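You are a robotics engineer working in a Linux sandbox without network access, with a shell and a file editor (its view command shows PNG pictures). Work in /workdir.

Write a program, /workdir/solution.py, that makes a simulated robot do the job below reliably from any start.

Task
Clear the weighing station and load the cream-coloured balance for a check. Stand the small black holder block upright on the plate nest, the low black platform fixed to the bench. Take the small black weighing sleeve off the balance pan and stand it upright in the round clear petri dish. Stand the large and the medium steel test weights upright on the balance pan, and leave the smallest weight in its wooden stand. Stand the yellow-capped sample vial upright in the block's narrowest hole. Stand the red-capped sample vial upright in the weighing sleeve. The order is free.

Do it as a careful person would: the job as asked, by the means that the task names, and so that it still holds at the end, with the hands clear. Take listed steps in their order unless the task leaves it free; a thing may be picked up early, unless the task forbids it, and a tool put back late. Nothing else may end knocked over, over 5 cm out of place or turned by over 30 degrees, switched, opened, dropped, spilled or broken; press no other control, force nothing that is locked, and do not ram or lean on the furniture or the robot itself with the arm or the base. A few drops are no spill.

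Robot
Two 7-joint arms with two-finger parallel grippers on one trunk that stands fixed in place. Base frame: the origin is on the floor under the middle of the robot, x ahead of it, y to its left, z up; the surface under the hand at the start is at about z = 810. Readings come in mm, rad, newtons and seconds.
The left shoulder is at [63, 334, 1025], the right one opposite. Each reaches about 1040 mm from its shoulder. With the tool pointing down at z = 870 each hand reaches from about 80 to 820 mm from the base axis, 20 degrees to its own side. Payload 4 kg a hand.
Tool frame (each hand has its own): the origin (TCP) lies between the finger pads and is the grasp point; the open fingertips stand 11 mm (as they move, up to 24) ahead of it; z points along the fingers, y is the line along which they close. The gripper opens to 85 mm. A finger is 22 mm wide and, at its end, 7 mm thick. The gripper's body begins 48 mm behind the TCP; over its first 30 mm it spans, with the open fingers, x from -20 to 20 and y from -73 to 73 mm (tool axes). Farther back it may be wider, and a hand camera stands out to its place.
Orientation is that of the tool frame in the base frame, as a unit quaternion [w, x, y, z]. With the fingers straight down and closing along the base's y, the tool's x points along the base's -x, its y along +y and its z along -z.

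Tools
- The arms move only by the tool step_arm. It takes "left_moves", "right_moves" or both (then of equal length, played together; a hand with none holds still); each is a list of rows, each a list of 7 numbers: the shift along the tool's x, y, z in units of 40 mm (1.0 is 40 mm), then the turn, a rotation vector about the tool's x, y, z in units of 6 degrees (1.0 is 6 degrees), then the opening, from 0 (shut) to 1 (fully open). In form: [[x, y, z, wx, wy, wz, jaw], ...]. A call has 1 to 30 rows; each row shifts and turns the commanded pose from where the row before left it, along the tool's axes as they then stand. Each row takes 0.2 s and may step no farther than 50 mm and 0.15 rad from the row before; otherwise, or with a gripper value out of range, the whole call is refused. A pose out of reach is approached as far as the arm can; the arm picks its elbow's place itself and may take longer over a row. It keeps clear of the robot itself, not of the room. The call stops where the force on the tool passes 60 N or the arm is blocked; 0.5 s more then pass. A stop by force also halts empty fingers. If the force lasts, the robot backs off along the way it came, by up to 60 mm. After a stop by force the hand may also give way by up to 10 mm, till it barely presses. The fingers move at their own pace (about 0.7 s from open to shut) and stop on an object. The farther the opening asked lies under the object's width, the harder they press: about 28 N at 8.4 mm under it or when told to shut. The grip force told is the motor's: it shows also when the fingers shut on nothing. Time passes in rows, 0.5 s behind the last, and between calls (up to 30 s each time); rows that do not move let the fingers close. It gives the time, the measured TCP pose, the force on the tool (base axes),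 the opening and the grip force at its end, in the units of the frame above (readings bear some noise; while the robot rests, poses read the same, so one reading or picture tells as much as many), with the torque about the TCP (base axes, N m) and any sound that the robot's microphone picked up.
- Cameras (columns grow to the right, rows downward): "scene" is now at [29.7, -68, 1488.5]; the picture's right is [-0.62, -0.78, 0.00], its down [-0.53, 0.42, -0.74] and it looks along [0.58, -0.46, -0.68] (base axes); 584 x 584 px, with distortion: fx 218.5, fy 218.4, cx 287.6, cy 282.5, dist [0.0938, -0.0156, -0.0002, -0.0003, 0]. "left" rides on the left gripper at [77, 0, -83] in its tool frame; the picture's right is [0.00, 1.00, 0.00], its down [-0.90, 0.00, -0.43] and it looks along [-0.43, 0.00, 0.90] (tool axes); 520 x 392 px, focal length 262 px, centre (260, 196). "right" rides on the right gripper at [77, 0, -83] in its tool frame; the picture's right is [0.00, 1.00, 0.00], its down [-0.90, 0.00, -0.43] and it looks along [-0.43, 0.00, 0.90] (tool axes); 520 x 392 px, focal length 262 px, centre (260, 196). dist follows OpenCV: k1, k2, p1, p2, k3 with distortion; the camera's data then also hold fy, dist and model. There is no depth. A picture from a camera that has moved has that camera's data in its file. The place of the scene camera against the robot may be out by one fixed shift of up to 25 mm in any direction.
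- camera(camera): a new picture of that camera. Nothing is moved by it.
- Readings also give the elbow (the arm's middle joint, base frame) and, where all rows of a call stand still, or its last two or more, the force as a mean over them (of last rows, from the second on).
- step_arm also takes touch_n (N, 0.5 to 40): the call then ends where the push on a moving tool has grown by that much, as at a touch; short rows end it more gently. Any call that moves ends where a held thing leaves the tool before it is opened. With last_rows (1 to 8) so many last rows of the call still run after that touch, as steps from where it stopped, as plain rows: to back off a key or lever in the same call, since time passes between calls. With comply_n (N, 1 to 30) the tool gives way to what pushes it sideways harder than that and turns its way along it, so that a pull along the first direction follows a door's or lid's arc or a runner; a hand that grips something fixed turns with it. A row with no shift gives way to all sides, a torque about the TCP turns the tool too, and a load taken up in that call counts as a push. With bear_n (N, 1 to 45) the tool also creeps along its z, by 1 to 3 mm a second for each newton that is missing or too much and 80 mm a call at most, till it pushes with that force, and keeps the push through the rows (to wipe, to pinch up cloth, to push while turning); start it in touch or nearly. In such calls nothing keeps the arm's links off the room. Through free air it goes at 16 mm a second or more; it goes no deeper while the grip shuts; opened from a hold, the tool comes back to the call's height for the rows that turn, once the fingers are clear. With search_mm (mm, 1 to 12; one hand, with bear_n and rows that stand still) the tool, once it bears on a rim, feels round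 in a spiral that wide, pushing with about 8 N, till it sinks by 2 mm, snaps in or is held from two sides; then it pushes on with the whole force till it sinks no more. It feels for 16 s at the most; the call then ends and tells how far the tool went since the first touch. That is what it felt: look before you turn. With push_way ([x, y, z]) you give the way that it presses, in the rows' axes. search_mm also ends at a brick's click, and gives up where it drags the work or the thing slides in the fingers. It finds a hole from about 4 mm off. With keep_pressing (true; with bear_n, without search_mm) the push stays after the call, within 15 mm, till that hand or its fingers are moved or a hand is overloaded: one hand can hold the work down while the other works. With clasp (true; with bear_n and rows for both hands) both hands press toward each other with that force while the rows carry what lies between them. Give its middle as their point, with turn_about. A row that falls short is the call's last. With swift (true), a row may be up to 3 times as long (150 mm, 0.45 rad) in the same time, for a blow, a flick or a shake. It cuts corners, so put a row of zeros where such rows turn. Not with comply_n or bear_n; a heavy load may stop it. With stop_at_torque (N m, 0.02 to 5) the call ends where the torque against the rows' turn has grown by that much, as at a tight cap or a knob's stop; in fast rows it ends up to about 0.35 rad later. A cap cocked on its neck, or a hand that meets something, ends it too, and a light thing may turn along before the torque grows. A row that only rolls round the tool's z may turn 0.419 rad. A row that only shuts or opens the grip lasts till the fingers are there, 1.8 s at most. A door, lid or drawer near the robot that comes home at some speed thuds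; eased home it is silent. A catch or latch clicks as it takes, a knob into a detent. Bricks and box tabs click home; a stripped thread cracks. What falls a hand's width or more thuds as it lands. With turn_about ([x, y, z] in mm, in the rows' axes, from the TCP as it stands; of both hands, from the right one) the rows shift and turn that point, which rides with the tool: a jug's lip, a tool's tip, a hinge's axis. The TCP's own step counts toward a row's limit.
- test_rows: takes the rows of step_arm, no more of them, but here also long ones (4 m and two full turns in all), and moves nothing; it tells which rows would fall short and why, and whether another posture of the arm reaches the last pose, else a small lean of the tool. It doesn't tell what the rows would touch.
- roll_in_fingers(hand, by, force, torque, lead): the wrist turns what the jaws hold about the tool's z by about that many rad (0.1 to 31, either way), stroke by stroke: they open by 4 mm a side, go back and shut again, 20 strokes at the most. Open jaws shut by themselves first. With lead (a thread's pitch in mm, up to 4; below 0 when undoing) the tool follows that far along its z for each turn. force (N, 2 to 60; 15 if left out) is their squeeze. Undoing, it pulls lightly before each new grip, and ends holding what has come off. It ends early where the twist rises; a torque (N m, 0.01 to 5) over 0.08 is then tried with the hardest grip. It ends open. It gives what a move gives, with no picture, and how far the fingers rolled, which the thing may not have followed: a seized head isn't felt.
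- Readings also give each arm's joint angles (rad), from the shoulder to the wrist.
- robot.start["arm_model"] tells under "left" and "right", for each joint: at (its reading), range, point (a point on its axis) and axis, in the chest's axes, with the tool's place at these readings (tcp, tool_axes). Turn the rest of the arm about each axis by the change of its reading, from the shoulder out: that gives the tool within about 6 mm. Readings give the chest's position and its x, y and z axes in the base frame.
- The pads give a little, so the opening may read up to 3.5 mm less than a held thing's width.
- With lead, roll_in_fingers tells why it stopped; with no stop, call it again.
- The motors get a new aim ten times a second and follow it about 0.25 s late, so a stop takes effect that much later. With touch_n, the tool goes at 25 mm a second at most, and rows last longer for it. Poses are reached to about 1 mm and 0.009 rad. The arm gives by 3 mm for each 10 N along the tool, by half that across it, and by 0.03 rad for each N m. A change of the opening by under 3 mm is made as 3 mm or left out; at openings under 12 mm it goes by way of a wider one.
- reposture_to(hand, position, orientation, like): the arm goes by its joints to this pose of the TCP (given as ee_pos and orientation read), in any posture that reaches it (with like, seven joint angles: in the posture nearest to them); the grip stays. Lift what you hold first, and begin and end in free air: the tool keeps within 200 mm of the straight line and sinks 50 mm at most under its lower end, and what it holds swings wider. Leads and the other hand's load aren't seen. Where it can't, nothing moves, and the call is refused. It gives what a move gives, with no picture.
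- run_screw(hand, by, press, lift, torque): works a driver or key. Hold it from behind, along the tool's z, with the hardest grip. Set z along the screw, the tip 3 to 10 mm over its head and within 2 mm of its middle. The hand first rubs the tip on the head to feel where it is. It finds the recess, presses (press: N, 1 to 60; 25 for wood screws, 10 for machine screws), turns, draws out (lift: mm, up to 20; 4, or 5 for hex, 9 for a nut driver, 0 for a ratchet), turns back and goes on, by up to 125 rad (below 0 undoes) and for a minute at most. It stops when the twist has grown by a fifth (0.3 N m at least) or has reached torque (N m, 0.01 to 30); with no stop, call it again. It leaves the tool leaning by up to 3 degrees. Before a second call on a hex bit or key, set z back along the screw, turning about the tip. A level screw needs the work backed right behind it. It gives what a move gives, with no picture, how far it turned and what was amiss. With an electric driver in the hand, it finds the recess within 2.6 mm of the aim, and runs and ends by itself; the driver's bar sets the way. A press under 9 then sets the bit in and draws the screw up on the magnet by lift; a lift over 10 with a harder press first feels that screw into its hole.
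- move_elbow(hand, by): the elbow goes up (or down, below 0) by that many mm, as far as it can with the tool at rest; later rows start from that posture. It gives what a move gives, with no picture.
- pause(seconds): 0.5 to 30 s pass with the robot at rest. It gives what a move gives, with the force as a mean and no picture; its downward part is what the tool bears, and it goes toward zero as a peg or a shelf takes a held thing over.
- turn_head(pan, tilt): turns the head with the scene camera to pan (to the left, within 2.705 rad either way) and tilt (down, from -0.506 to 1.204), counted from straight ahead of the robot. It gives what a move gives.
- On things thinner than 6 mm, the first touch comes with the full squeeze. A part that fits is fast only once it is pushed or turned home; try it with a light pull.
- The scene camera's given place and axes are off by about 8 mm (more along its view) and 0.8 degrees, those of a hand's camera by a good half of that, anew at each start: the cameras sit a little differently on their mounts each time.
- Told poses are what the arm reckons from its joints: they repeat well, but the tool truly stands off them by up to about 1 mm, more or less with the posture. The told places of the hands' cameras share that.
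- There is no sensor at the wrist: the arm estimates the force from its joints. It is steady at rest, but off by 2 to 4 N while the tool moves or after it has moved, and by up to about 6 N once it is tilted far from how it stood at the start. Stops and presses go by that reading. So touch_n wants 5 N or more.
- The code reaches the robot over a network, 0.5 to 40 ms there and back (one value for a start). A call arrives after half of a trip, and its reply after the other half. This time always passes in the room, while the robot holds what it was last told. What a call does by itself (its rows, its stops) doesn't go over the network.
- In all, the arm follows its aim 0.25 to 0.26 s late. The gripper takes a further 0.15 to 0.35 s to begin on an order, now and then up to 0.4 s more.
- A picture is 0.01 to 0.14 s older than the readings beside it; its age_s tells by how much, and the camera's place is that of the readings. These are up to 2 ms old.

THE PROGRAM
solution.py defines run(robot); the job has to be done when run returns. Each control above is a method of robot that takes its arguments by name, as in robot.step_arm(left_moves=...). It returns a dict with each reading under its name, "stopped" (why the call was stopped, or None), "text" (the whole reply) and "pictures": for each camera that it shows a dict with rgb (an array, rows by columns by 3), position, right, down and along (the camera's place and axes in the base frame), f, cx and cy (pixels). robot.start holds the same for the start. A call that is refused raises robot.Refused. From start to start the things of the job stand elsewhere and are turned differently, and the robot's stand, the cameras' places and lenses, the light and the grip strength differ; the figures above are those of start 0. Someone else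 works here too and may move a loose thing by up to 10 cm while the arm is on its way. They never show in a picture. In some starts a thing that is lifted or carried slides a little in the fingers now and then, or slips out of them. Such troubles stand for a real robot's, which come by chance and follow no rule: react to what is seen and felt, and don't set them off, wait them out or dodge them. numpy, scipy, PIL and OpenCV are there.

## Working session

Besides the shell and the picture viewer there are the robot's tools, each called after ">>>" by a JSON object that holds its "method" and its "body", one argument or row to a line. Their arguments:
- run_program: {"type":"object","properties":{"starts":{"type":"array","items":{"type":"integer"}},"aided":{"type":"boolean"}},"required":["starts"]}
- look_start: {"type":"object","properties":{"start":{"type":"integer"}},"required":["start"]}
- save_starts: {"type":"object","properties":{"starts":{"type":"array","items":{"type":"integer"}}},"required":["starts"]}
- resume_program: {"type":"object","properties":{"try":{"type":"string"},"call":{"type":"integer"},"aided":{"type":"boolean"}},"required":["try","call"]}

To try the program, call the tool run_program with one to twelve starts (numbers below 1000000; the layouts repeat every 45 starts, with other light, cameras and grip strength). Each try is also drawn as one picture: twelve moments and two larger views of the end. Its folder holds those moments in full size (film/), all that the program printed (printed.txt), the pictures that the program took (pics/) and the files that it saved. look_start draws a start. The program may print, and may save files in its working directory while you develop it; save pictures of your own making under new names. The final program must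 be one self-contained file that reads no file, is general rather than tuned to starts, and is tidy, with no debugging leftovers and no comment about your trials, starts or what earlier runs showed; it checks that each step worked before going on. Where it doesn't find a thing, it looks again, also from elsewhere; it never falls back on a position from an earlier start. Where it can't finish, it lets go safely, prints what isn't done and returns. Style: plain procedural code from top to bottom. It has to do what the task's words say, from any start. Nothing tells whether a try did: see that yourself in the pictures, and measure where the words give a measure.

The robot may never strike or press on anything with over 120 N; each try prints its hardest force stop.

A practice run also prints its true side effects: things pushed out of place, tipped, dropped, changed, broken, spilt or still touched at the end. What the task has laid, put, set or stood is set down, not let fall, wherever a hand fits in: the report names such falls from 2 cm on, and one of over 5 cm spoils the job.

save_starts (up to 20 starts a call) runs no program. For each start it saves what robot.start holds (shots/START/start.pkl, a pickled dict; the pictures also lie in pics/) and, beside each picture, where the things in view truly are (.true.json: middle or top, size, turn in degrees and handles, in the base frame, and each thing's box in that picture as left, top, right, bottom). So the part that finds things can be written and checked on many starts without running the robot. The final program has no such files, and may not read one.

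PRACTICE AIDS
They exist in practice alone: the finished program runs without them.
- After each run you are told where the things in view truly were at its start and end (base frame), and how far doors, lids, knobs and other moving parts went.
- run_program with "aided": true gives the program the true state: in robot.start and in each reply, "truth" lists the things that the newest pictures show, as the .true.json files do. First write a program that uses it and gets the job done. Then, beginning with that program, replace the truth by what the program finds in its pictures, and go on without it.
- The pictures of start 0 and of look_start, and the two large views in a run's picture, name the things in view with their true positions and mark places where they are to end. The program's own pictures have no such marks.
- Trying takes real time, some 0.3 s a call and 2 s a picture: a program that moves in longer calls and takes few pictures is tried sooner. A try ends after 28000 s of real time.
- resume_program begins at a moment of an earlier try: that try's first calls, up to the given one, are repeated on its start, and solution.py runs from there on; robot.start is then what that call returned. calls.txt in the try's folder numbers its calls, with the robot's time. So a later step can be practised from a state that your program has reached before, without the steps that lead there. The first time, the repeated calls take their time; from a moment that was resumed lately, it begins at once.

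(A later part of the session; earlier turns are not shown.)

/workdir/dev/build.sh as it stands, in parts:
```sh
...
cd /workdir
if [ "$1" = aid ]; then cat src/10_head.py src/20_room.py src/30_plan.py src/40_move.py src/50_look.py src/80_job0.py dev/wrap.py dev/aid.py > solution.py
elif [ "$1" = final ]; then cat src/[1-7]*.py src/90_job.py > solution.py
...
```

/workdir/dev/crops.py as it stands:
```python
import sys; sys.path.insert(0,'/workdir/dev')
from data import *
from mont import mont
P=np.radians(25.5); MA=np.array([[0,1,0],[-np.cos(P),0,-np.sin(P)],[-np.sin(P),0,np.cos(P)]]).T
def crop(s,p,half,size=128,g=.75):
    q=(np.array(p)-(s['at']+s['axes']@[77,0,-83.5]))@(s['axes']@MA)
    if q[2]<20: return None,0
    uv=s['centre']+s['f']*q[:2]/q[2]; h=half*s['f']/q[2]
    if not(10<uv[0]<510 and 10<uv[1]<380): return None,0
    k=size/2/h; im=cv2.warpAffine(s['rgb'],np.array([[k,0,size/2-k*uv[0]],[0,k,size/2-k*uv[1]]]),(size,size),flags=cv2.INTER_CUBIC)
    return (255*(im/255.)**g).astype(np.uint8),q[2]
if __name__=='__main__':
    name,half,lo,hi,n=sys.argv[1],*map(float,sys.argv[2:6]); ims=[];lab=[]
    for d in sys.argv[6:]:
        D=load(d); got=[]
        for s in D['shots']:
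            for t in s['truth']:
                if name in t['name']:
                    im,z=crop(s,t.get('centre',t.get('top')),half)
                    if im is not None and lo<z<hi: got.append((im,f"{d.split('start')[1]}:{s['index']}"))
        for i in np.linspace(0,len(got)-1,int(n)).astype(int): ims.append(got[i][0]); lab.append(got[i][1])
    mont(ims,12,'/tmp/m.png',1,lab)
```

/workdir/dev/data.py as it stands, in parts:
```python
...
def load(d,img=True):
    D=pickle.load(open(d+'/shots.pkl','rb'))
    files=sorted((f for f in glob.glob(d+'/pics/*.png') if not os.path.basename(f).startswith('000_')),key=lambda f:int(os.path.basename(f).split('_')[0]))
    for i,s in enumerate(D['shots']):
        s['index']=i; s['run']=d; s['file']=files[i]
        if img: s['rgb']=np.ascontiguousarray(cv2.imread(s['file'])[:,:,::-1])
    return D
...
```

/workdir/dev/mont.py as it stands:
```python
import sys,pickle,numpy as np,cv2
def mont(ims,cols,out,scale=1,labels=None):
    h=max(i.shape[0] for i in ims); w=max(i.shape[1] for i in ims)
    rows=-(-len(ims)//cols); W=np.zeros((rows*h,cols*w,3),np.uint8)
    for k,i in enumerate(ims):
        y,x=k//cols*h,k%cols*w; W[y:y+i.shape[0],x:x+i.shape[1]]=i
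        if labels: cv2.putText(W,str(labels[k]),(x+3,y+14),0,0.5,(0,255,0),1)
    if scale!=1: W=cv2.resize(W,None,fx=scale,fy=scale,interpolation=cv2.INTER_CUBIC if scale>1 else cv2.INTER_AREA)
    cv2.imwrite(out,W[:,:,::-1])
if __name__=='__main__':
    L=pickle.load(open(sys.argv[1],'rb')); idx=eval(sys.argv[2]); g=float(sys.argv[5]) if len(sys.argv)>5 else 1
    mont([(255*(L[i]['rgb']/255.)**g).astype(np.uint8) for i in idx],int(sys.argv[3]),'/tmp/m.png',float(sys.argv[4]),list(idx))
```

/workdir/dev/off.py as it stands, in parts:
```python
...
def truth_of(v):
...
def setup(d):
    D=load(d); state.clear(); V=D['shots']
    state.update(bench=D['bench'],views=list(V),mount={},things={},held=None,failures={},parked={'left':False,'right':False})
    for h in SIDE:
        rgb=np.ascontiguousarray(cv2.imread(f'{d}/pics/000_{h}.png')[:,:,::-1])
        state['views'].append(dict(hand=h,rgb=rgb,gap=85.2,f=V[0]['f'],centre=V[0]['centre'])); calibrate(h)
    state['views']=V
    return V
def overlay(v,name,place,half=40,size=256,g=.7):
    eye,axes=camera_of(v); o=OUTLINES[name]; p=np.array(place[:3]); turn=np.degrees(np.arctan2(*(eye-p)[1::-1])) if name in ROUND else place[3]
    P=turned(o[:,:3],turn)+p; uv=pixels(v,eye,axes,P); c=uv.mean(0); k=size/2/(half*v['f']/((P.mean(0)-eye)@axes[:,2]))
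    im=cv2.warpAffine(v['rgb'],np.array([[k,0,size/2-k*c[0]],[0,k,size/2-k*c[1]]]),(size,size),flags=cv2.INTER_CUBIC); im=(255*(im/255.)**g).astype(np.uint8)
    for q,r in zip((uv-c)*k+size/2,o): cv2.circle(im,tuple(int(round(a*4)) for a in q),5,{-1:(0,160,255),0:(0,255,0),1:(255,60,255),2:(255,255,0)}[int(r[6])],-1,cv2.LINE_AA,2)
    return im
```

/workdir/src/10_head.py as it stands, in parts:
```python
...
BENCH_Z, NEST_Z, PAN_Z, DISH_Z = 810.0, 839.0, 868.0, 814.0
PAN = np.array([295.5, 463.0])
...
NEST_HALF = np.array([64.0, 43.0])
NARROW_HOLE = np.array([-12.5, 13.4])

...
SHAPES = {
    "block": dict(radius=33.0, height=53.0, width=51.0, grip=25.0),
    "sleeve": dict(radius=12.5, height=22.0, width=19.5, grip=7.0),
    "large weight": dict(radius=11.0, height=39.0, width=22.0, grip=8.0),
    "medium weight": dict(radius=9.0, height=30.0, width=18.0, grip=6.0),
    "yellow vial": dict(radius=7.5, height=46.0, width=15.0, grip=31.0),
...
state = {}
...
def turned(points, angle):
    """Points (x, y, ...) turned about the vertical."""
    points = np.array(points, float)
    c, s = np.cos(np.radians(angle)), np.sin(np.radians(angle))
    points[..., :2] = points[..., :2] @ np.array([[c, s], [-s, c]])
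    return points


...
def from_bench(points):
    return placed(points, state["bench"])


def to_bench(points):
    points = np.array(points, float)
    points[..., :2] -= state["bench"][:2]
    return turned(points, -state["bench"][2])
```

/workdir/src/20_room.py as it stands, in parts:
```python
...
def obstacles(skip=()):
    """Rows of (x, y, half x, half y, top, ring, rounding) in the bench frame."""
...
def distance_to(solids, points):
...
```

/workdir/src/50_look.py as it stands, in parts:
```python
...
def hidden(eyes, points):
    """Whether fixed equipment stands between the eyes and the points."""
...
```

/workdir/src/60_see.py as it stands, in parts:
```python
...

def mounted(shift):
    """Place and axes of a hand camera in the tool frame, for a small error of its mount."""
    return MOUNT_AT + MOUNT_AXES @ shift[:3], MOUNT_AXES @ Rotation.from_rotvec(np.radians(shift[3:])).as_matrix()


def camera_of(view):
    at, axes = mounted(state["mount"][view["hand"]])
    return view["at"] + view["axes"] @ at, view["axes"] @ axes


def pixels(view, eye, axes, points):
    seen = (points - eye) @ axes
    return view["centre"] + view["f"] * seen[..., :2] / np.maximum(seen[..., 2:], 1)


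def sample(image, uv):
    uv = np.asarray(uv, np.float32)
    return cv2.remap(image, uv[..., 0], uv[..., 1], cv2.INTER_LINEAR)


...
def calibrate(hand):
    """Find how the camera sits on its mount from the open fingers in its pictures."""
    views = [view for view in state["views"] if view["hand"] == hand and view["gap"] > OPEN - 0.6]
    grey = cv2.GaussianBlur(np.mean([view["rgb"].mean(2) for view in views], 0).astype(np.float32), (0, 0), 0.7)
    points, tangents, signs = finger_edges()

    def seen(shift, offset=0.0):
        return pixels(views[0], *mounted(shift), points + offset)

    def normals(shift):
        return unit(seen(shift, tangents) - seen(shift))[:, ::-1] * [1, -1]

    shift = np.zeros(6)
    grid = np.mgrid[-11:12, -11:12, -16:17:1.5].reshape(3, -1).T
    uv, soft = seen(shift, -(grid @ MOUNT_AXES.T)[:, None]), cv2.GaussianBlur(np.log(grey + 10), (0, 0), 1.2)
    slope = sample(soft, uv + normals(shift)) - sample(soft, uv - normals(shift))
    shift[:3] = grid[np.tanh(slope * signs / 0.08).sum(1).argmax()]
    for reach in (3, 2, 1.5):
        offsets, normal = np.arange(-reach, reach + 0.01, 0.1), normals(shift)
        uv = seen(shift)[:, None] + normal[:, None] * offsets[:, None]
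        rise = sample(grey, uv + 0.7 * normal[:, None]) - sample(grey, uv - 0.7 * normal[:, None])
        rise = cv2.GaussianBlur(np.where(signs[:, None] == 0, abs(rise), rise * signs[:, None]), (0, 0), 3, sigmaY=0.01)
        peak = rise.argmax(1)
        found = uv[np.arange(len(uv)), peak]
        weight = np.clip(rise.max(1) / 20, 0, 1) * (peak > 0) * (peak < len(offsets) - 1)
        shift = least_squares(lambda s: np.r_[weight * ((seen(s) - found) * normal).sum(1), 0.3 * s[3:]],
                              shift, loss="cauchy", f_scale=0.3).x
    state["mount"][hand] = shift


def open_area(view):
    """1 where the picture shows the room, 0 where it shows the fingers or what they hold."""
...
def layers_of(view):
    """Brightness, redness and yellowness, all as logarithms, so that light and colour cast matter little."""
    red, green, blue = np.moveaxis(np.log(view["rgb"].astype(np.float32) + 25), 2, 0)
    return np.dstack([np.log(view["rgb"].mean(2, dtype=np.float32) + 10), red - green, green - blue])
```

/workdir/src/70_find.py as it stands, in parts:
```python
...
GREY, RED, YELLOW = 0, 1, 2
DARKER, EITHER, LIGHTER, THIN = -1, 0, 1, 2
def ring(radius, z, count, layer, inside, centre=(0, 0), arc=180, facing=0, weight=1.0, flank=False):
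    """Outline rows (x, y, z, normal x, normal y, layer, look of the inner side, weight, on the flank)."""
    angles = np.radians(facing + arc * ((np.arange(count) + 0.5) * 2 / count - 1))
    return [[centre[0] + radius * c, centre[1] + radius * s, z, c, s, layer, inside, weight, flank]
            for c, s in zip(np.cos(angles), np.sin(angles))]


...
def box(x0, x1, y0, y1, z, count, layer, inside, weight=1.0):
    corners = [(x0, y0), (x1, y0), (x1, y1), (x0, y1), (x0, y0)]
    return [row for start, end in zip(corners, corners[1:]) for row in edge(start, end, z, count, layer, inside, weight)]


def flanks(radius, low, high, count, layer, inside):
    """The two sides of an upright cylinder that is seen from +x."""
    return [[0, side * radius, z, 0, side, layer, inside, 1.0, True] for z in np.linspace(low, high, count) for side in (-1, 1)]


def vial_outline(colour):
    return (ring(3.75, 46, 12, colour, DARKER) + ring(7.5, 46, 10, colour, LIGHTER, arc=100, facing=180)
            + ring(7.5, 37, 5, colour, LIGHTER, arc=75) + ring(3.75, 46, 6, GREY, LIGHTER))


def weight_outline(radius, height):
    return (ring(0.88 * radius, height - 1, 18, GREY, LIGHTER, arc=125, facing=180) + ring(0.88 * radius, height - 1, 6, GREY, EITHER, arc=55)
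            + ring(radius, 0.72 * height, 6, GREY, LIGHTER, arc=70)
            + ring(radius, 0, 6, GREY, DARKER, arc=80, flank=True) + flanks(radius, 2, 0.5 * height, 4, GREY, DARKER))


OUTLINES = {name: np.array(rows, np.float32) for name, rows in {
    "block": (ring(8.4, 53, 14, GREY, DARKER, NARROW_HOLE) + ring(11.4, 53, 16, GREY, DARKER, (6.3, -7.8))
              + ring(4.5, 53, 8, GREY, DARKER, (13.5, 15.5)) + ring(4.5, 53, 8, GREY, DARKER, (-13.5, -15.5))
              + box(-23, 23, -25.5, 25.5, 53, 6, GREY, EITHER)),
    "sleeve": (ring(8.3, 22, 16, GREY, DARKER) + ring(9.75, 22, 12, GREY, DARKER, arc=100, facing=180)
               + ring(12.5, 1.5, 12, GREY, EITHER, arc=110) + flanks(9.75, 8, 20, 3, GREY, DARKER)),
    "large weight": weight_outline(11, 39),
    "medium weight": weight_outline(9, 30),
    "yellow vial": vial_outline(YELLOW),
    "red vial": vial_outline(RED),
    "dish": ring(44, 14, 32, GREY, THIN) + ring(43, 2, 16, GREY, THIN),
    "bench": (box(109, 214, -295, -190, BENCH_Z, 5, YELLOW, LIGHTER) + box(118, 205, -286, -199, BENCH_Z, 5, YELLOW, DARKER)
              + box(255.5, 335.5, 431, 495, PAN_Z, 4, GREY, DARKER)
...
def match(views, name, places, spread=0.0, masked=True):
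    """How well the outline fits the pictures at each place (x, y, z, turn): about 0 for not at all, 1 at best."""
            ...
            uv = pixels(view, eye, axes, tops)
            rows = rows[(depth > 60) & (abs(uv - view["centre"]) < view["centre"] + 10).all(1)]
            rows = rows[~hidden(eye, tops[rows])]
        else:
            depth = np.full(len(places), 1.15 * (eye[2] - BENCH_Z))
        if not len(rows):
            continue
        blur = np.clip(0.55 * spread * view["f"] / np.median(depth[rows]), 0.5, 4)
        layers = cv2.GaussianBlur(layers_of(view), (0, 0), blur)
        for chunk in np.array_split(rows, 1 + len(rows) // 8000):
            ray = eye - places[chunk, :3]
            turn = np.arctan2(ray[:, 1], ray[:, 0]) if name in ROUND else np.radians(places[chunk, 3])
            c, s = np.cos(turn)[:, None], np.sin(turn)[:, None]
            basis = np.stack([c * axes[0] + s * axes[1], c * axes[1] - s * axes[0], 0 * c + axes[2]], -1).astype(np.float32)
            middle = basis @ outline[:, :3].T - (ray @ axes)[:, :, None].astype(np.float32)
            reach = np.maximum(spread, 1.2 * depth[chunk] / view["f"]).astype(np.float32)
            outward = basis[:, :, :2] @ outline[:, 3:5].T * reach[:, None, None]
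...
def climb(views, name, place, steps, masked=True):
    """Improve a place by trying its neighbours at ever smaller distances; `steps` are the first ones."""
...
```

View /workdir/start0/pics/000_scene.png

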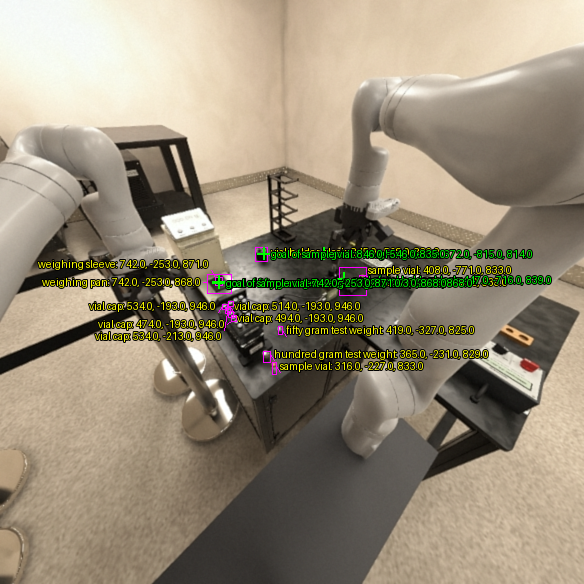

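```bash
cd /workdir; cat > /tmp/a.py <<'E'
exec(open('/workdir/dev/off.py').read())
V=setup('runs/008_start1')
mont([v['rgb'] for v in V[3:15]],3,'/tmp/m.png',1,[v['index'] for v in V[3:15]])
print(V[5]['truth'])
E
python3 /tmp/a.py
```

```text
[{'name': 'vial holder block', 'centre': [791.0, 100.0, 836.0], 'size': [46.0, 51.0, 53.0], 'yaw': 8.0, 'tilt': 0, 'foot_top_z': [810.0, 863.0]}, {'name': 'plate nest', 'top': [786.0, -226.0, 839.0], 'size': [129.0, 87.0], 'yaw': 45.0}, {'name': 'weighing sleeve', 'top': [696.0, 325.0, 871.0], 'size': [16.0, 16.0], 'yaw': -129.0}, {'name': 'petri dish', 'top': [911.0, -163.0, 814.0], 'size': [61.0, 61.0], 'yaw': 33.0}, {'name': 'hundred gram test weight', 'centre': [418.0, -69.0, 829.0], 'size': [22.0, 22.0, 39.0], 'yaw': 144.0, 'tilt': 0, 'foot_top_z': [810.0, 849.0]}, {'name': 'weighing pan', 'top': [668.0, 310.0, 868.0], 'size': [80.0, 64.0], 'yaw': 45.0}, {'name': 'fifty gram test weight', 'centre': [554.0, 46.0, 825.0], 'size': [18.0, 18.0, 30.0], 'yaw': -16.0, 'tilt': 0, 'foot_top_z': [810.0, 840.0]}, {'name': 'sample vial', 'centre': [822.0, -278.0, 833.0], 'size': [15.0, 15.0, 46.0], 'yaw': -4.0, 'tilt': 0, 'foot_top_z': [810.0, 856.0]}, {'name': 'holder block narrow hole', 'top': [777.0, 111.0, 835.0], 'size': [16.0, 16.0], 'yaw': 8.0}, {'name': 'sample vial', 'centre': [485.0, -18.0, 833.0], 'size': [15.0, 15.0, 46.0], 'yaw': -13.0, 'tilt': 0, 'foot_top_z': [810.0, 856.0]}, {'name': 'glass vial', 'centre': [697.0, -150.0, 962.0], 'size': [15.0, 15.0, 45.0], 'yaw': 75.0, 'tilt': 0, 'foot_top_z': [940.0, 985.0]}, {'name': 'rear clamp jaw', 'centre': [682.0, -135.0, 925.0], 'moves': 'slides', 'axis': [-0.71, 0.71, 0.0], 'now': -1.1, 'shut_open': [-1.0, 3.0]}, {'name': 'front clamp jaw', 'centre': [712.0, -165.0, 925.0], 'moves':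 'slides', 'axis': [0.71, -0.71, 0.0], 'now': -1.1, 'shut_open': [-1.0, 3.0]}, {'name': 'vial clamp module', 'centre': [692.0, -145.0, 875.0], 'size': [36.0, 80.0, 130.0], 'yaw': 45.0, 'tilt': 0, 'foot_top_z': [810.0, 939.0]}, {'name': 'vial cap', 'centre': [547.0, -73.0, 815.0], 'size': [15.0, 15.0, 10.0], 'yaw': 65.0, 'tilt': 180, 'foot_top_z': [810.0, 820.0]}, {'name': 'air hose', 'centre': [656.0, -31.0, 838.0], 'corners': [[670.0, 47.0, 798.0], [646.0, -111.0, 857.0], [657.0, -121.0, 856.0], [670.0, 46.0, 805.0]], 'top_z': 857.0}]
```

View /tmp/m.png

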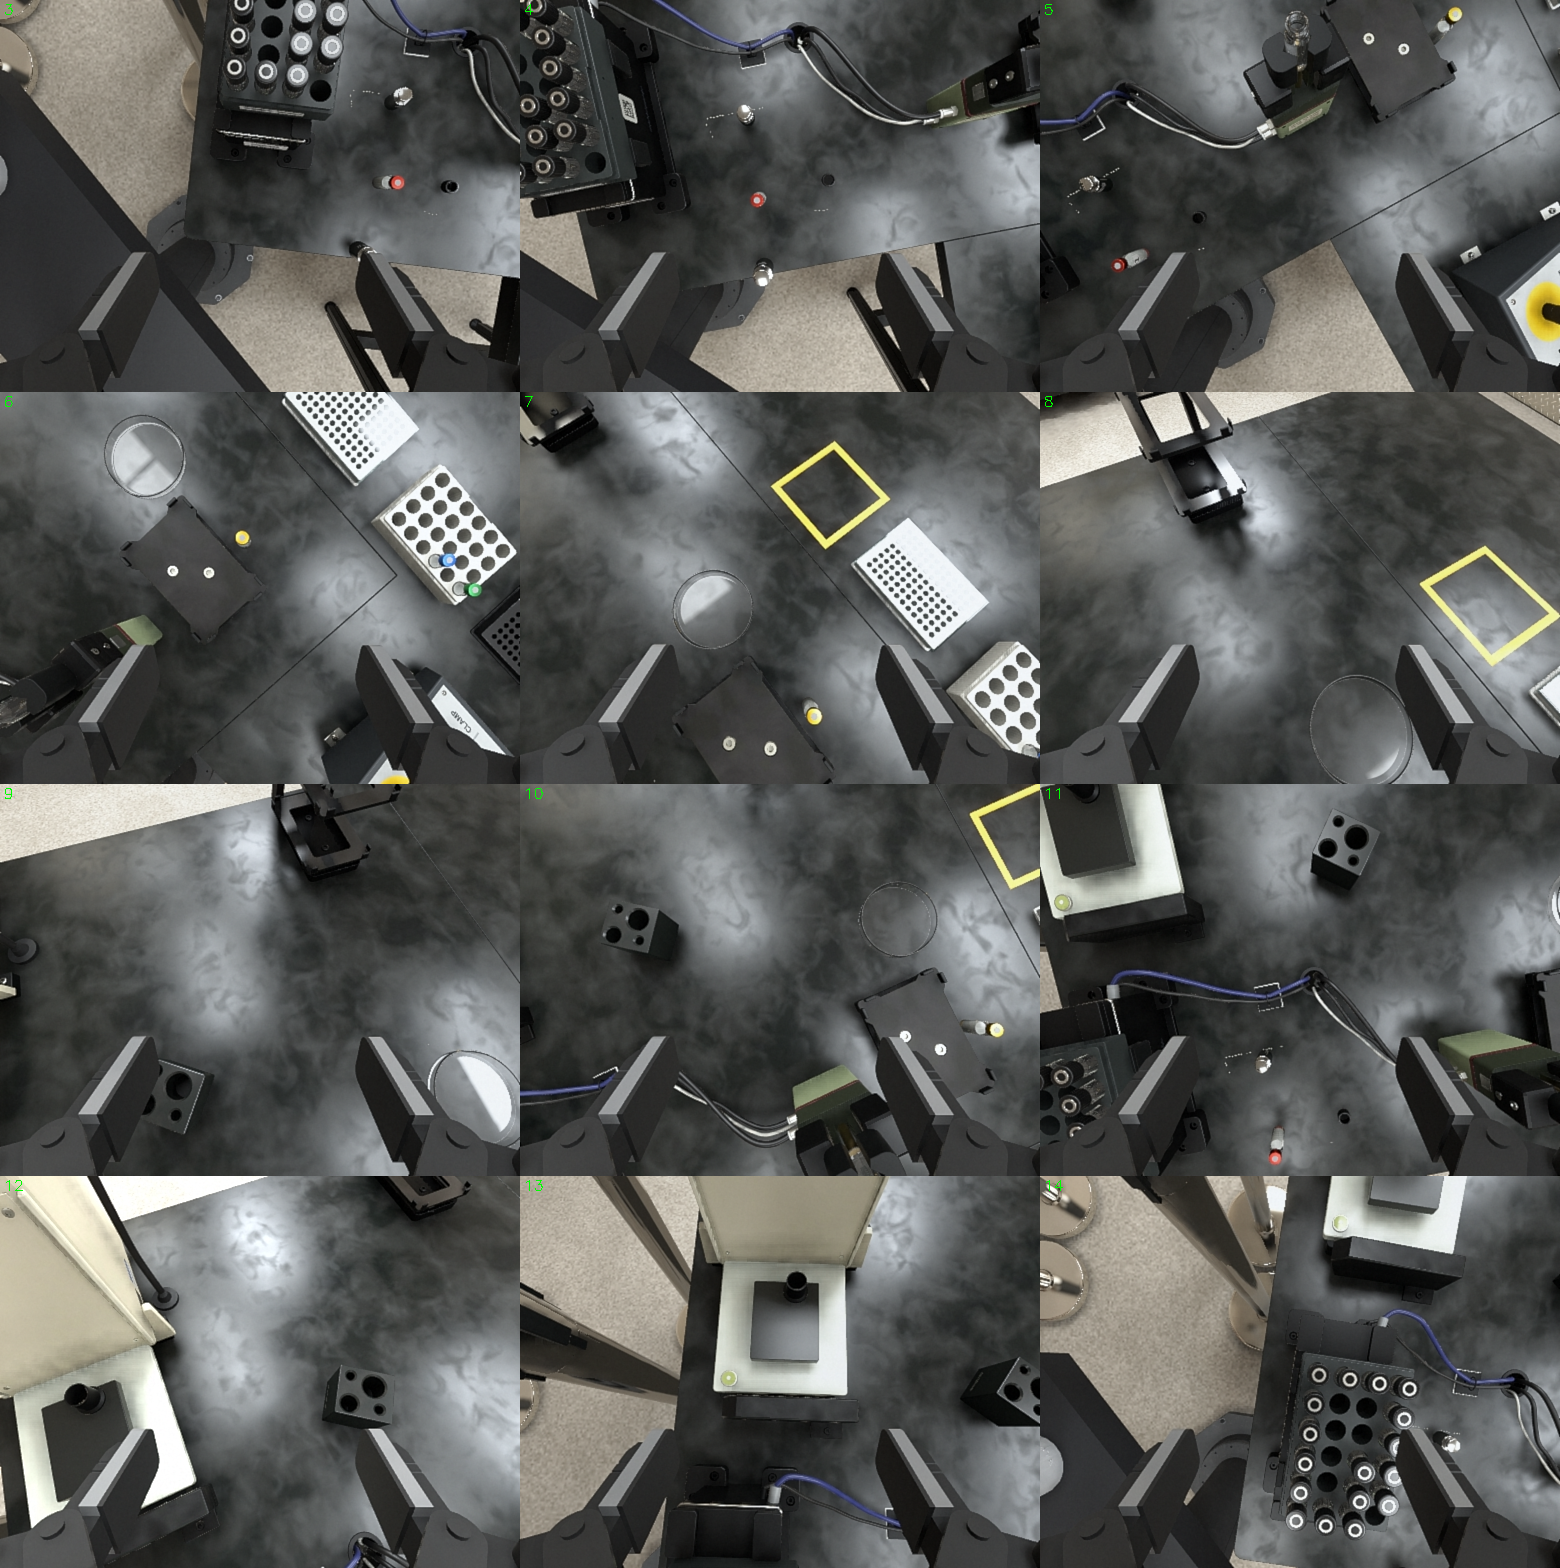

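```bash
cd /workdir
python3 - <<'E'
import re
s=open('/workdir/src/60_see.py').read()
s=s.replace('''    state["mount"][hand] = shift
''','''    state["mount"][hand] = shift + EDGE_OFFSET
''').replace('''def mounted(shift):''','''# The fingers' edges are rounded, which makes the camera seem to sit off its place by this much.
EDGE_OFFSET = np.array([-0.2, 0.0, 1.0, 0.28, 0.0, 0.0])


def mounted(shift):''')
open('/workdir/src/60_see.py','w').write(s)
E
cat > /tmp/a.py <<'E'
exec(open('/workdir/dev/off.py').read())
ims={}
for d in sorted(glob.glob('runs/00[78]*')):
    V=setup(d); got={}
    caps=set()
    for v in V[3:]:
        for t in v['truth']:
            if t['name']=='vial cap' and t['centre'][2]<830: caps.add(tuple(np.round(to_bench(t['centre']))))
        eye,axes=camera_of(v)
        for n,t in truth_of(v).items():
            if n==v['held'] or t[4]>2: continue
            top=t[:3]+[0,0,SHAPES[n]['height']]; dist=np.linalg.norm(top-eye)
            if dist>(200 if n!='dish' else 260): continue
            uv=pixels(v,eye,axes,top)
            if not(30<uv[0]<490 and 30<uv[1]<360) or sample(open_area(v),uv[None,None])[0,0]<1: continue
            got.setdefault(n,[]).append((v,t))
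    print(d,caps)
    for n,h in [('block',42),('sleeve',24),('large weight',28),('medium weight',24),('red vial',22),('dish',56)]:
        if n in got:
            v,t=got[n][0]; p,s=climb([v],n,t[:4],[1.6,1.6,0,2 if n=='block' else 0])
            ims.setdefault(n,[]).append(overlay(v,n,p,h))
mont([i for n in ims for i in (ims[n]*2)[:6]],6,'/tmp/m.png')
E
python3 /tmp/a.py
```

```text
runs/007_start0 {(np.float64(-62.0), np.float64(278.0), np.float64(815.0))}
runs/008_start1 {(np.float64(-61.0), np.float64(277.0), np.float64(815.0))}
runs/008_start11 {(np.float64(-61.0), np.float64(278.0), np.float64(815.0))}
runs/008_start15 {(np.float64(-62.0), np.float64(277.0), np.float64(815.0))}
runs/008_start23 {(np.float64(-61.0), np.float64(278.0), np.float64(815.0))}
runs/008_start35 {(np.float64(-62.0), np.float64(278.0), np.float64(815.0))}
runs/008_start6 {(np.float64(-62.0), np.float64(277.0), np.float64(815.0))}
```

View /tmp/m.png

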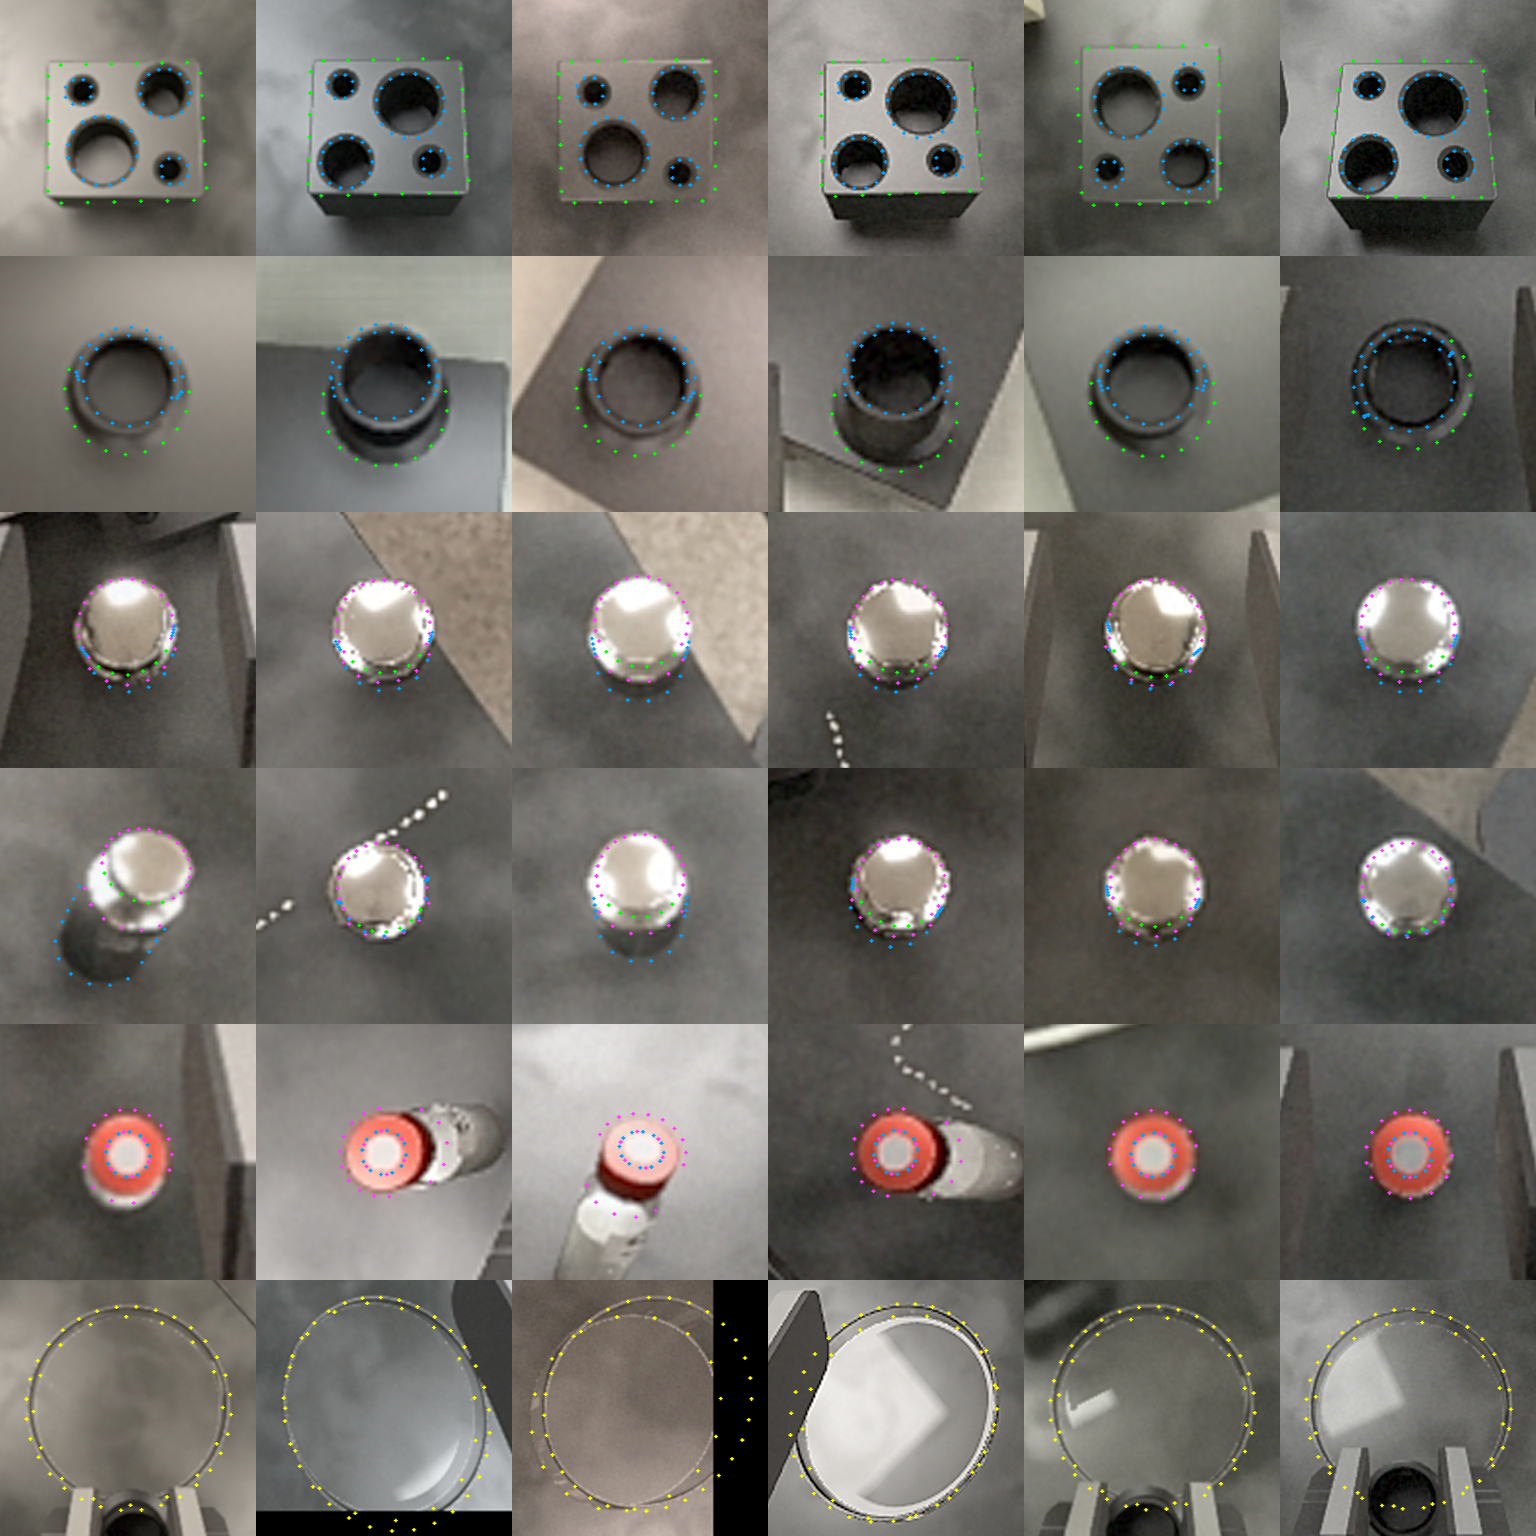

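```bash
cd /workdir; cat > dev/geo.py <<'E'
exec(open('/workdir/dev/off.py').read())
# collect crops as self-contained views (mount baked in) grouped per instance
G={}
for d in sorted(glob.glob('runs/00[78]*')):
    V=setup(d)
    for v in V[3:]:
        eye,axes=camera_of(v); T=truth_of(v)
        for n,t in T.items():
            if n==v['held'] or t[4]>1: continue
            top=t[:3]+[0,0,SHAPES[n]['height']]; dist=np.linalg.norm(top-eye)
            if dist>330: continue
            uv=pixels(v,eye,axes,top)
            if not(30<uv[0]<490 and 30<uv[1]<360) or sample(open_area(v),uv[None,None])[0,0]<1 or hidden(eye,top[None])[0]: continue
            if n=='sleeve' and any(x['name']=='sample vial' and np.hypot(*(x['centre'][:2]-t[:2]))<6 for x in v['truth']): continue
            if 'vial' in n and t[2]>812: continue
            h=int((60 if n in('dish','block') else 45)*v['f']/dist*1.2); x0,y0=max(int(uv[0])-h,0),max(int(uv[1])-h,0); sl=np.s_[y0:int(uv[1])+h,x0:int(uv[0])+h]
            G.setdefault(n,{}).setdefault((d,v['hand'],*t[:3]),[]).append(dict(eye=eye,axes=axes,f=v['f'],centre=v['centre']-[x0,y0],L=cv2.GaussianBlur(layers_of(v),(0,0),.5)[sl].copy(),open=open_area(v)[sl].copy(),t=t[:4],dist=dist))
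pickle.dump(G,open('/tmp/G.pkl','wb')); print({n:(len(g),sum(map(len,g.values()))) for n,g in G.items()})
E
python3 dev/geo.py
cat > /tmp/a.py <<'E'
exec(open('/workdir/dev/off.py').read())
from scipy.optimize import minimize
G=pickle.load(open('/tmp/G.pkl','rb'))
def resp(w,o,p,rnd,reach=1.2):
    ray=w['eye']-p[:3]; turn=np.degrees(np.arctan2(ray[1],ray[0])) if rnd else p[3]
    P=turned(o[:,:3],turn)+p[:3]; N=turned(np.c_[o[:,3:5],0*o[:,0]],turn)*reach*w['dist']/w['f']
    uv=pixels(w,w['eye'],w['axes'],np.array([P-N,P+N,P])); val=sample(w['L'],uv)[:,np.arange(len(o)),o[:,5].astype(int)]; i,ou,on=val; ins=o[:,6]
    st=np.where(ins==THIN,3*abs(on-(i+ou)/2)-abs(i-ou)/2,np.where(ins==0,abs(i-ou),ins*(i-ou)))
    return st/(abs(st)+.2)*sample(w['open'],uv)[1]
def align(n,o,ws,p):
    k=3 if n=='block' else 2
    def f(x): 
        q=p.copy(); q[:2]+=x[:2]
        if k==3: q[3]+=x[2]
        return -sum(resp(w,o,q,n!='block').mean()/w['dist']*200 for w in ws)
    x=minimize(f,np.zeros(k),method='Nelder-Mead',options=dict(initial_simplex=np.vstack([np.zeros(k),np.eye(k)*.8]),xatol=.05,fatol=1)).x
    q=p.copy(); q[:2]+=x[:2]
    if k==3: q[3]+=x[2]
    return q
def fit(n,make,x0,names):
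    inst=[[ws,ws[0]['t'].copy()] for m in ([n] if n!='vial' else ['red vial','yellow vial']) for ws in G[m].values()]
    col=[RED if i<len(G['red vial']) else YELLOW for i in range(len(inst))]
    x=np.array(x0,float); mk=lambda x,c: np.array(make(x,c),float)
    tot=lambda x: np.mean([resp(w,o,p,n!='block').mean()/w['dist']*200 for (ws,p),c in zip(inst,col) for o in [mk(x,c)] for w in ws])
    for it in range(4):
        for I,c in zip(inst,col): I[1]=align(n,mk(x,c),I[0],I[1])
        for j in range(len(x)):
            c=[x+np.eye(len(x))[j]*s*[.6,.4,.2,.1][it]*(2 if names[j][0]=='z' else 1) for s in(0,-2,-1,1,2)]; x=c[int(np.argmax([tot(a) for a in c]))]
    e=np.array([p-ws[0]['t'] for ws,p in inst])
    print(n,'%.3f'%tot(x),dict(zip(names,np.round(x,1).tolist())),'err sd',e.std(0),flush=True)
    return inst
if __name__=='__main__':
  fit('block',lambda x,c: ring(x[0],x[1],14,0,-1,x[2:4])+ring(x[4],x[1],16,0,-1,x[5:7])+ring(x[7],x[1],8,0,-1,x[8:10])+ring(x[7],x[1],8,0,-1,x[10:12])+box(-x[12],x[12],-x[13],x[13],x[14],8,0,0),
   [8.2,52,-12.5,13.4,11.2,6.8,-8.3,4.5,13.5,15.5,-13.5,-15.5,23,25.5,52.5],'rn zh nx ny rb bx by rs sx sy tx ty hx hy zt'.split())
  fit('sleeve',lambda x,c: ring(x[0],x[1],16,0,-1)+ring(x[2],x[3],12,0,-1,arc=100,facing=180)+ring(x[4],x[5],12,0,0,arc=110),[8.2,22,9.75,22,12.5,1.5],'ri zi ro zo rf zf'.split())
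  fit('vial',lambda x,c: ring(x[0],x[1],12,c,-1)+ring(x[2],x[1],10,c,1,arc=100,facing=180)+ring(x[2],x[3],5,c,1,arc=75)+ring(x[0],x[1],6,0,1),[3.2,46,6.8,38],'rs zt rc zb'.split())
  for n,r,h in(('large weight',11,39),('medium weight',9,30)):
    fit(n,lambda x,c: ring(x[0],x[1],18,0,1,arc=125,facing=180)+ring(x[2],x[3],6,0,1,arc=70),[.88*r,h-1,r,.72*h],'rk zk rs zs'.split())
  fit('dish',lambda x,c: ring(x[0],x[1],32,0,2)+ring(x[2],x[3],16,0,2),[43.5,14,42.5,2],'rt zt rb zb'.split())
E
time python3 /tmp/a.py; cp /tmp/a.py dev/geofit.py
```

```text
{'large weight': (35, 111), 'medium weight': (28, 80), 'red vial': (17, 77), 'yellow vial': (7, 70), 'dish': (8, 120), 'block': (27, 150), 'sleeve': (18, 97)}
block 0.744 {'rn': 8.0, 'zh': 50.8, 'nx': -12.3, 'ny': 13.2, 'rb': 10.8, 'bx': 7.6, 'by': -7.3, 'rs': 4.1, 'sx': 14.1, 'sy': 14.7, 'tx': -12.6, 'ty': -13.5, 'hx': 22.8, 'hy': 25.3, 'zt': 51.7} err sd [0.72 1.27 0.   0.95]
sleeve 0.777 {'ri': 8.6, 'zi': 21.2, 'ro': 8.6, 'zo': 20.8, 'rf': 12.3, 'zf': 0.5} err sd [0.71 1.62 0.   0.  ]
vial 0.645 {'rs': 3.2, 'zt': 46.0, 'rc': 6.6, 'zb': 40.4} err sd [1.07 1.18 0.   0.  ]
large weight 0.684 {'rk': 9.7, 'zk': 36.8, 'rs': 10.5, 'zs': 27.1} err sd [1.41 1.45 0.   0.  ]
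medium weight 0.660 {'rk': 7.9, 'zk': 29.0, 'rs': 9.0, 'zs': 21.6} err sd [1.1  1.58 0.   0.  ]
dish 0.327 {'rt': 43.4, 'zt': 13.4, 'rb': 44.1, 'zb': 4.4} err sd [0.96 1.09 0.   0.  ]
real	0m16.639s
user	0m16.567s
sys	0m0.264s
```

```bash
cd /workdir; python3 - <<'E'
s=open('src/70_find.py').read()
a=s.index('def vial_outline'); b=s.index('    "bench": (box')
s=s[:a]+'''def vial_outline(colour):
    return (ring(3.2, 46, 12, colour, DARKER) + ring(6.6, 46, 10, colour, LIGHTER, arc=100, facing=180)
            + ring(6.6, 40.4, 5, colour, LIGHTER, arc=75) + ring(3.2, 46, 6, GREY, LIGHTER))


def weight_outline(radius, height):
    return (ring(0.88 * radius, 0.955 * height, 18, GREY, LIGHTER, arc=125, facing=180)
            + ring(0.88 * radius, 0.955 * height, 6, GREY, EITHER, arc=55) + ring(0.98 * radius, 0.71 * height, 6, GREY, LIGHTER, arc=70)
            + ring(radius, 0, 6, GREY, DARKER, arc=80, flank=True) + flanks(radius, 2, 0.5 * height, 4, GREY, DARKER))


OUTLINES = {name: np.array(rows, np.float32) for name, rows in {
    "block": (ring(8.0, 51.0, 14, GREY, DARKER, NARROW_HOLE) + ring(10.8, 51.0, 16, GREY, DARKER, (7.5, -7.2))
              + ring(4.1, 51.0, 8, GREY, DARKER, (14.0, 14.8)) + ring(4.1, 51.0, 8, GREY, DARKER, (-12.7, -13.4))
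              + box(-22.8, 22.8, -25.3, 25.3, 52.0, 6, GREY, EITHER)),
    "sleeve": (ring(8.6, 21.2, 24, GREY, DARKER) + ring(12.3, 0.5, 12, GREY, EITHER, arc=110)
               + flanks(9.75, 8, 18, 3, GREY, DARKER)),
    "large weight": weight_outline(11, 39),
    "medium weight": weight_outline(9, 30),
    "yellow vial": vial_outline(YELLOW),
    "red vial": vial_outline(RED),
    "dish": ring(43.4, 13.4, 32, GREY, THIN) + ring(44.0, 4.0, 16, GREY, THIN),
'''+s[b:]
s=s.replace("cv2.GaussianBlur(layers_of(view), (0, 0), blur)","cv2.GaussianBlur(layers_of(view), (0, 0), blur)")
open('src/70_find.py','w').write(s)
s=open('src/60_see.py').read()
s=s.replace('''    red, green, blue = np.moveaxis(np.log(view["rgb"].astype(np.float32) + 25), 2, 0)
    return np.dstack([np.log(view["rgb"].mean(2, dtype=np.float32) + 10), red - green, green - blue])
''','''    if "layers" not in view:
        red, green, blue = np.moveaxis(np.log(view["rgb"].astype(np.float32) + 25), 2, 0)
        view["layers"] = np.dstack([np.log(view["rgb"].mean(2, dtype=np.float32) + 10), red - green, green - blue])
    return view["layers"]
''')
open('src/60_see.py','w').write(s)
s=open('src/10_head.py').read()
s=s.replace("[-12.5, 13.4]","[-12.4, 13.3]")
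open('src/10_head.py','w').write(s)
E
cat > /tmp/a.py <<'E'
exec(open('/workdir/dev/off.py').read())
def cands(views,name,z=BENCH_Z,k=5):
    step=4.0 if name in('block',) else 3.0
    x,y=np.meshgrid(np.arange(-165,480,step),np.arange(-290,585,step)); P=from_bench(np.c_[x.ravel(),y.ravel(),0*x.ravel()+z])
    P=P[distance_to(obstacles()[1:],P)>0] if z==BENCH_Z else P[np.linalg.norm(to_bench(P)[:,:2]-PAN,axis=1)<55]
    turns=np.arange(0,360,15.) if name=='block' else [0]
    P=np.vstack([np.c_[P,0*P[:,0]+t] for t in turns]); sc=match(views,name,P,step*(.8 if name!='dish' else .7)); out=[]
    for i in range(k):
        j=sc.argmax(); out.append((*climb(views,name,P[j],[step/2,step/2,0,5 if name=='block' else 0]),sc[j])); sc[np.linalg.norm(P[:,:2]-P[j,:2],axis=1)<15]=-1
    return out
for d in sorted(glob.glob('runs/00[78]*')):
    V=setup(d); S=V[3:15]; T={}
    for v in S: T.update(truth_of(v))
    o=[]
    for n in SHAPES:
        t0=time.time(); C=cands(S,n,PAN_Z if n=='sleeve' else BENCH_Z); e=[np.linalg.norm(c[0][:2]-T[n][:2]) for c in C]; j=int(np.argmin(e))
        f=max([c for c,x in zip(C,e) if x>8],key=lambda c:c[1]); 
        o.append(f"{n[:3]} #{j} {C[j][1]:.2f} e{e[j]:.1f} f{f[1]:.2f}{to_bench(f[0][:2]).round().astype(int).tolist()}")
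    print(d[5:],' | '.join(o),flush=True)
E
time python3 /tmp/a.py
```

```text
007_start0 blo #0 0.71 e2.4 f0.38[404, 203] | sle #0 0.55 e2.6 f0.22[280, 502] | lar #0 0.50 e3.2 f0.34[-130, 487] | med #0 0.47 e3.4 f0.35[-128, 487] | yel #0 0.30 e3.3 f0.19[-130, 487] | red #0 0.42 e2.2 f0.16[-161, -190] | dis #0 0.34 e3.1 f0.16[-48, -244]
008_start1 blo #0 0.73 e0.8 f0.41[214, 243] | sle #0 0.63 e0.4 f0.31[311, 442] | lar #0 0.47 e0.2 f0.29[370, 575] | med #0 0.52 e1.1 f0.33[-66, 359] | yel #0 0.44 e0.4 f0.33[-67, 360] | red #0 0.67 e0.8 f0.12[-13, -64] | dis #0 0.39 e1.9 f0.19[34, -201]
008_start11 blo #0 0.70 e1.2 f0.40[214, 119] | sle #0 0.62 e1.5 f0.23[285, 506] | lar #0 0.57 e1.5 f0.27[413, 581] | med #0 0.48 e1.5 f0.33[-149, 495] | yel #0 0.29 e2.1 f0.23[-84, 150] | red #0 0.55 e1.5 f0.16[-161, -187] | dis #0 0.34 e2.6 f0.21[55, 308]
008_start15 blo #0 0.72 e0.7 f0.37[359, 290] | sle #0 0.61 e0.9 f0.25[265, 474] | lar #0 0.56 e0.6 f0.33[0, 408] | med #0 0.66 e1.4 f0.42[-84, 5] | yel #0 0.42 e1.0 f0.33[0, 405] | red #0 0.69 e0.7 f0.16[-85, 6] | dis #0 0.50 e0.5 f0.26[56, 313]
008_start23 blo #0 0.71 e0.3 f0.41[353, 342] | sle #0 0.63 e0.9 f0.21[278, 505] | lar #0 0.55 e1.0 f0.31[58, 298] | med #0 0.49 e2.4 f0.34[389, 375] | yel #0 0.36 e1.1 f0.29[58, 300] | red #0 0.65 e0.2 f0.15[-27, 430] | dis #0 0.37 e1.8 f0.21[78, -241]
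008_start35 blo #0 0.71 e3.2 f0.40[357, 212] | sle #0 0.51 e1.5 f0.23[322, 472] | lar #1 0.42 e2.6 f0.36[-139, 493] | med #0 0.51 e2.9 f0.30[253, -81] | yel #0 0.45 e3.6 f0.30[178, 263] | red #0 0.64 e2.1 f0.19[255, -84] | dis #0 0.42 e1.9 f0.22[21, -201]
008_start6 blo #0 0.73 e2.0 f0.42[307, 205] | sle #0 0.60 e2.3 f0.23[324, 484] | lar #0 0.58 e2.0 f0.28[-17, 318] | med #0 0.60 e2.1 f0.35[-87, 346] | yel #0 0.43 e1.7 f0.33[-88, 347] | red #0 0.65 e1.7 f0.14[202, 4] | dis #0 0.40 e1.3 f0.26[60, 300]
real	3m20.287s
user	3m55.856s
sys	0m3.538s
```

```bash
cd /workdir; cat > /tmp/b.py <<'E'
exec(open('/workdir/dev/off.py').read())
ims=[];lab=[]
from crops import crop
for d in sorted(glob.glob('runs/00[78]*')):
    V=setup(d); got=[]
    for v in V[3:]:
        t=truth_of(v).get('yellow vial')
        if t is None: continue
        im,z=crop(v,t[:3]+[0,0,40],22,128,1)
        if im is not None and z<420: got.append((im,'%d %.2f'%(z,climb([v],'yellow vial',t[:4],[1.6,1.6,0,0],False)[1])))
    for i in np.linspace(0,len(got)-1,10).astype(int): ims.append(got[i][0]); lab.append(got[i][1])
mont(ims,10,'/tmp/m.png',1,lab)
E
python3 /tmp/b.py
```

```text
(no output)
```

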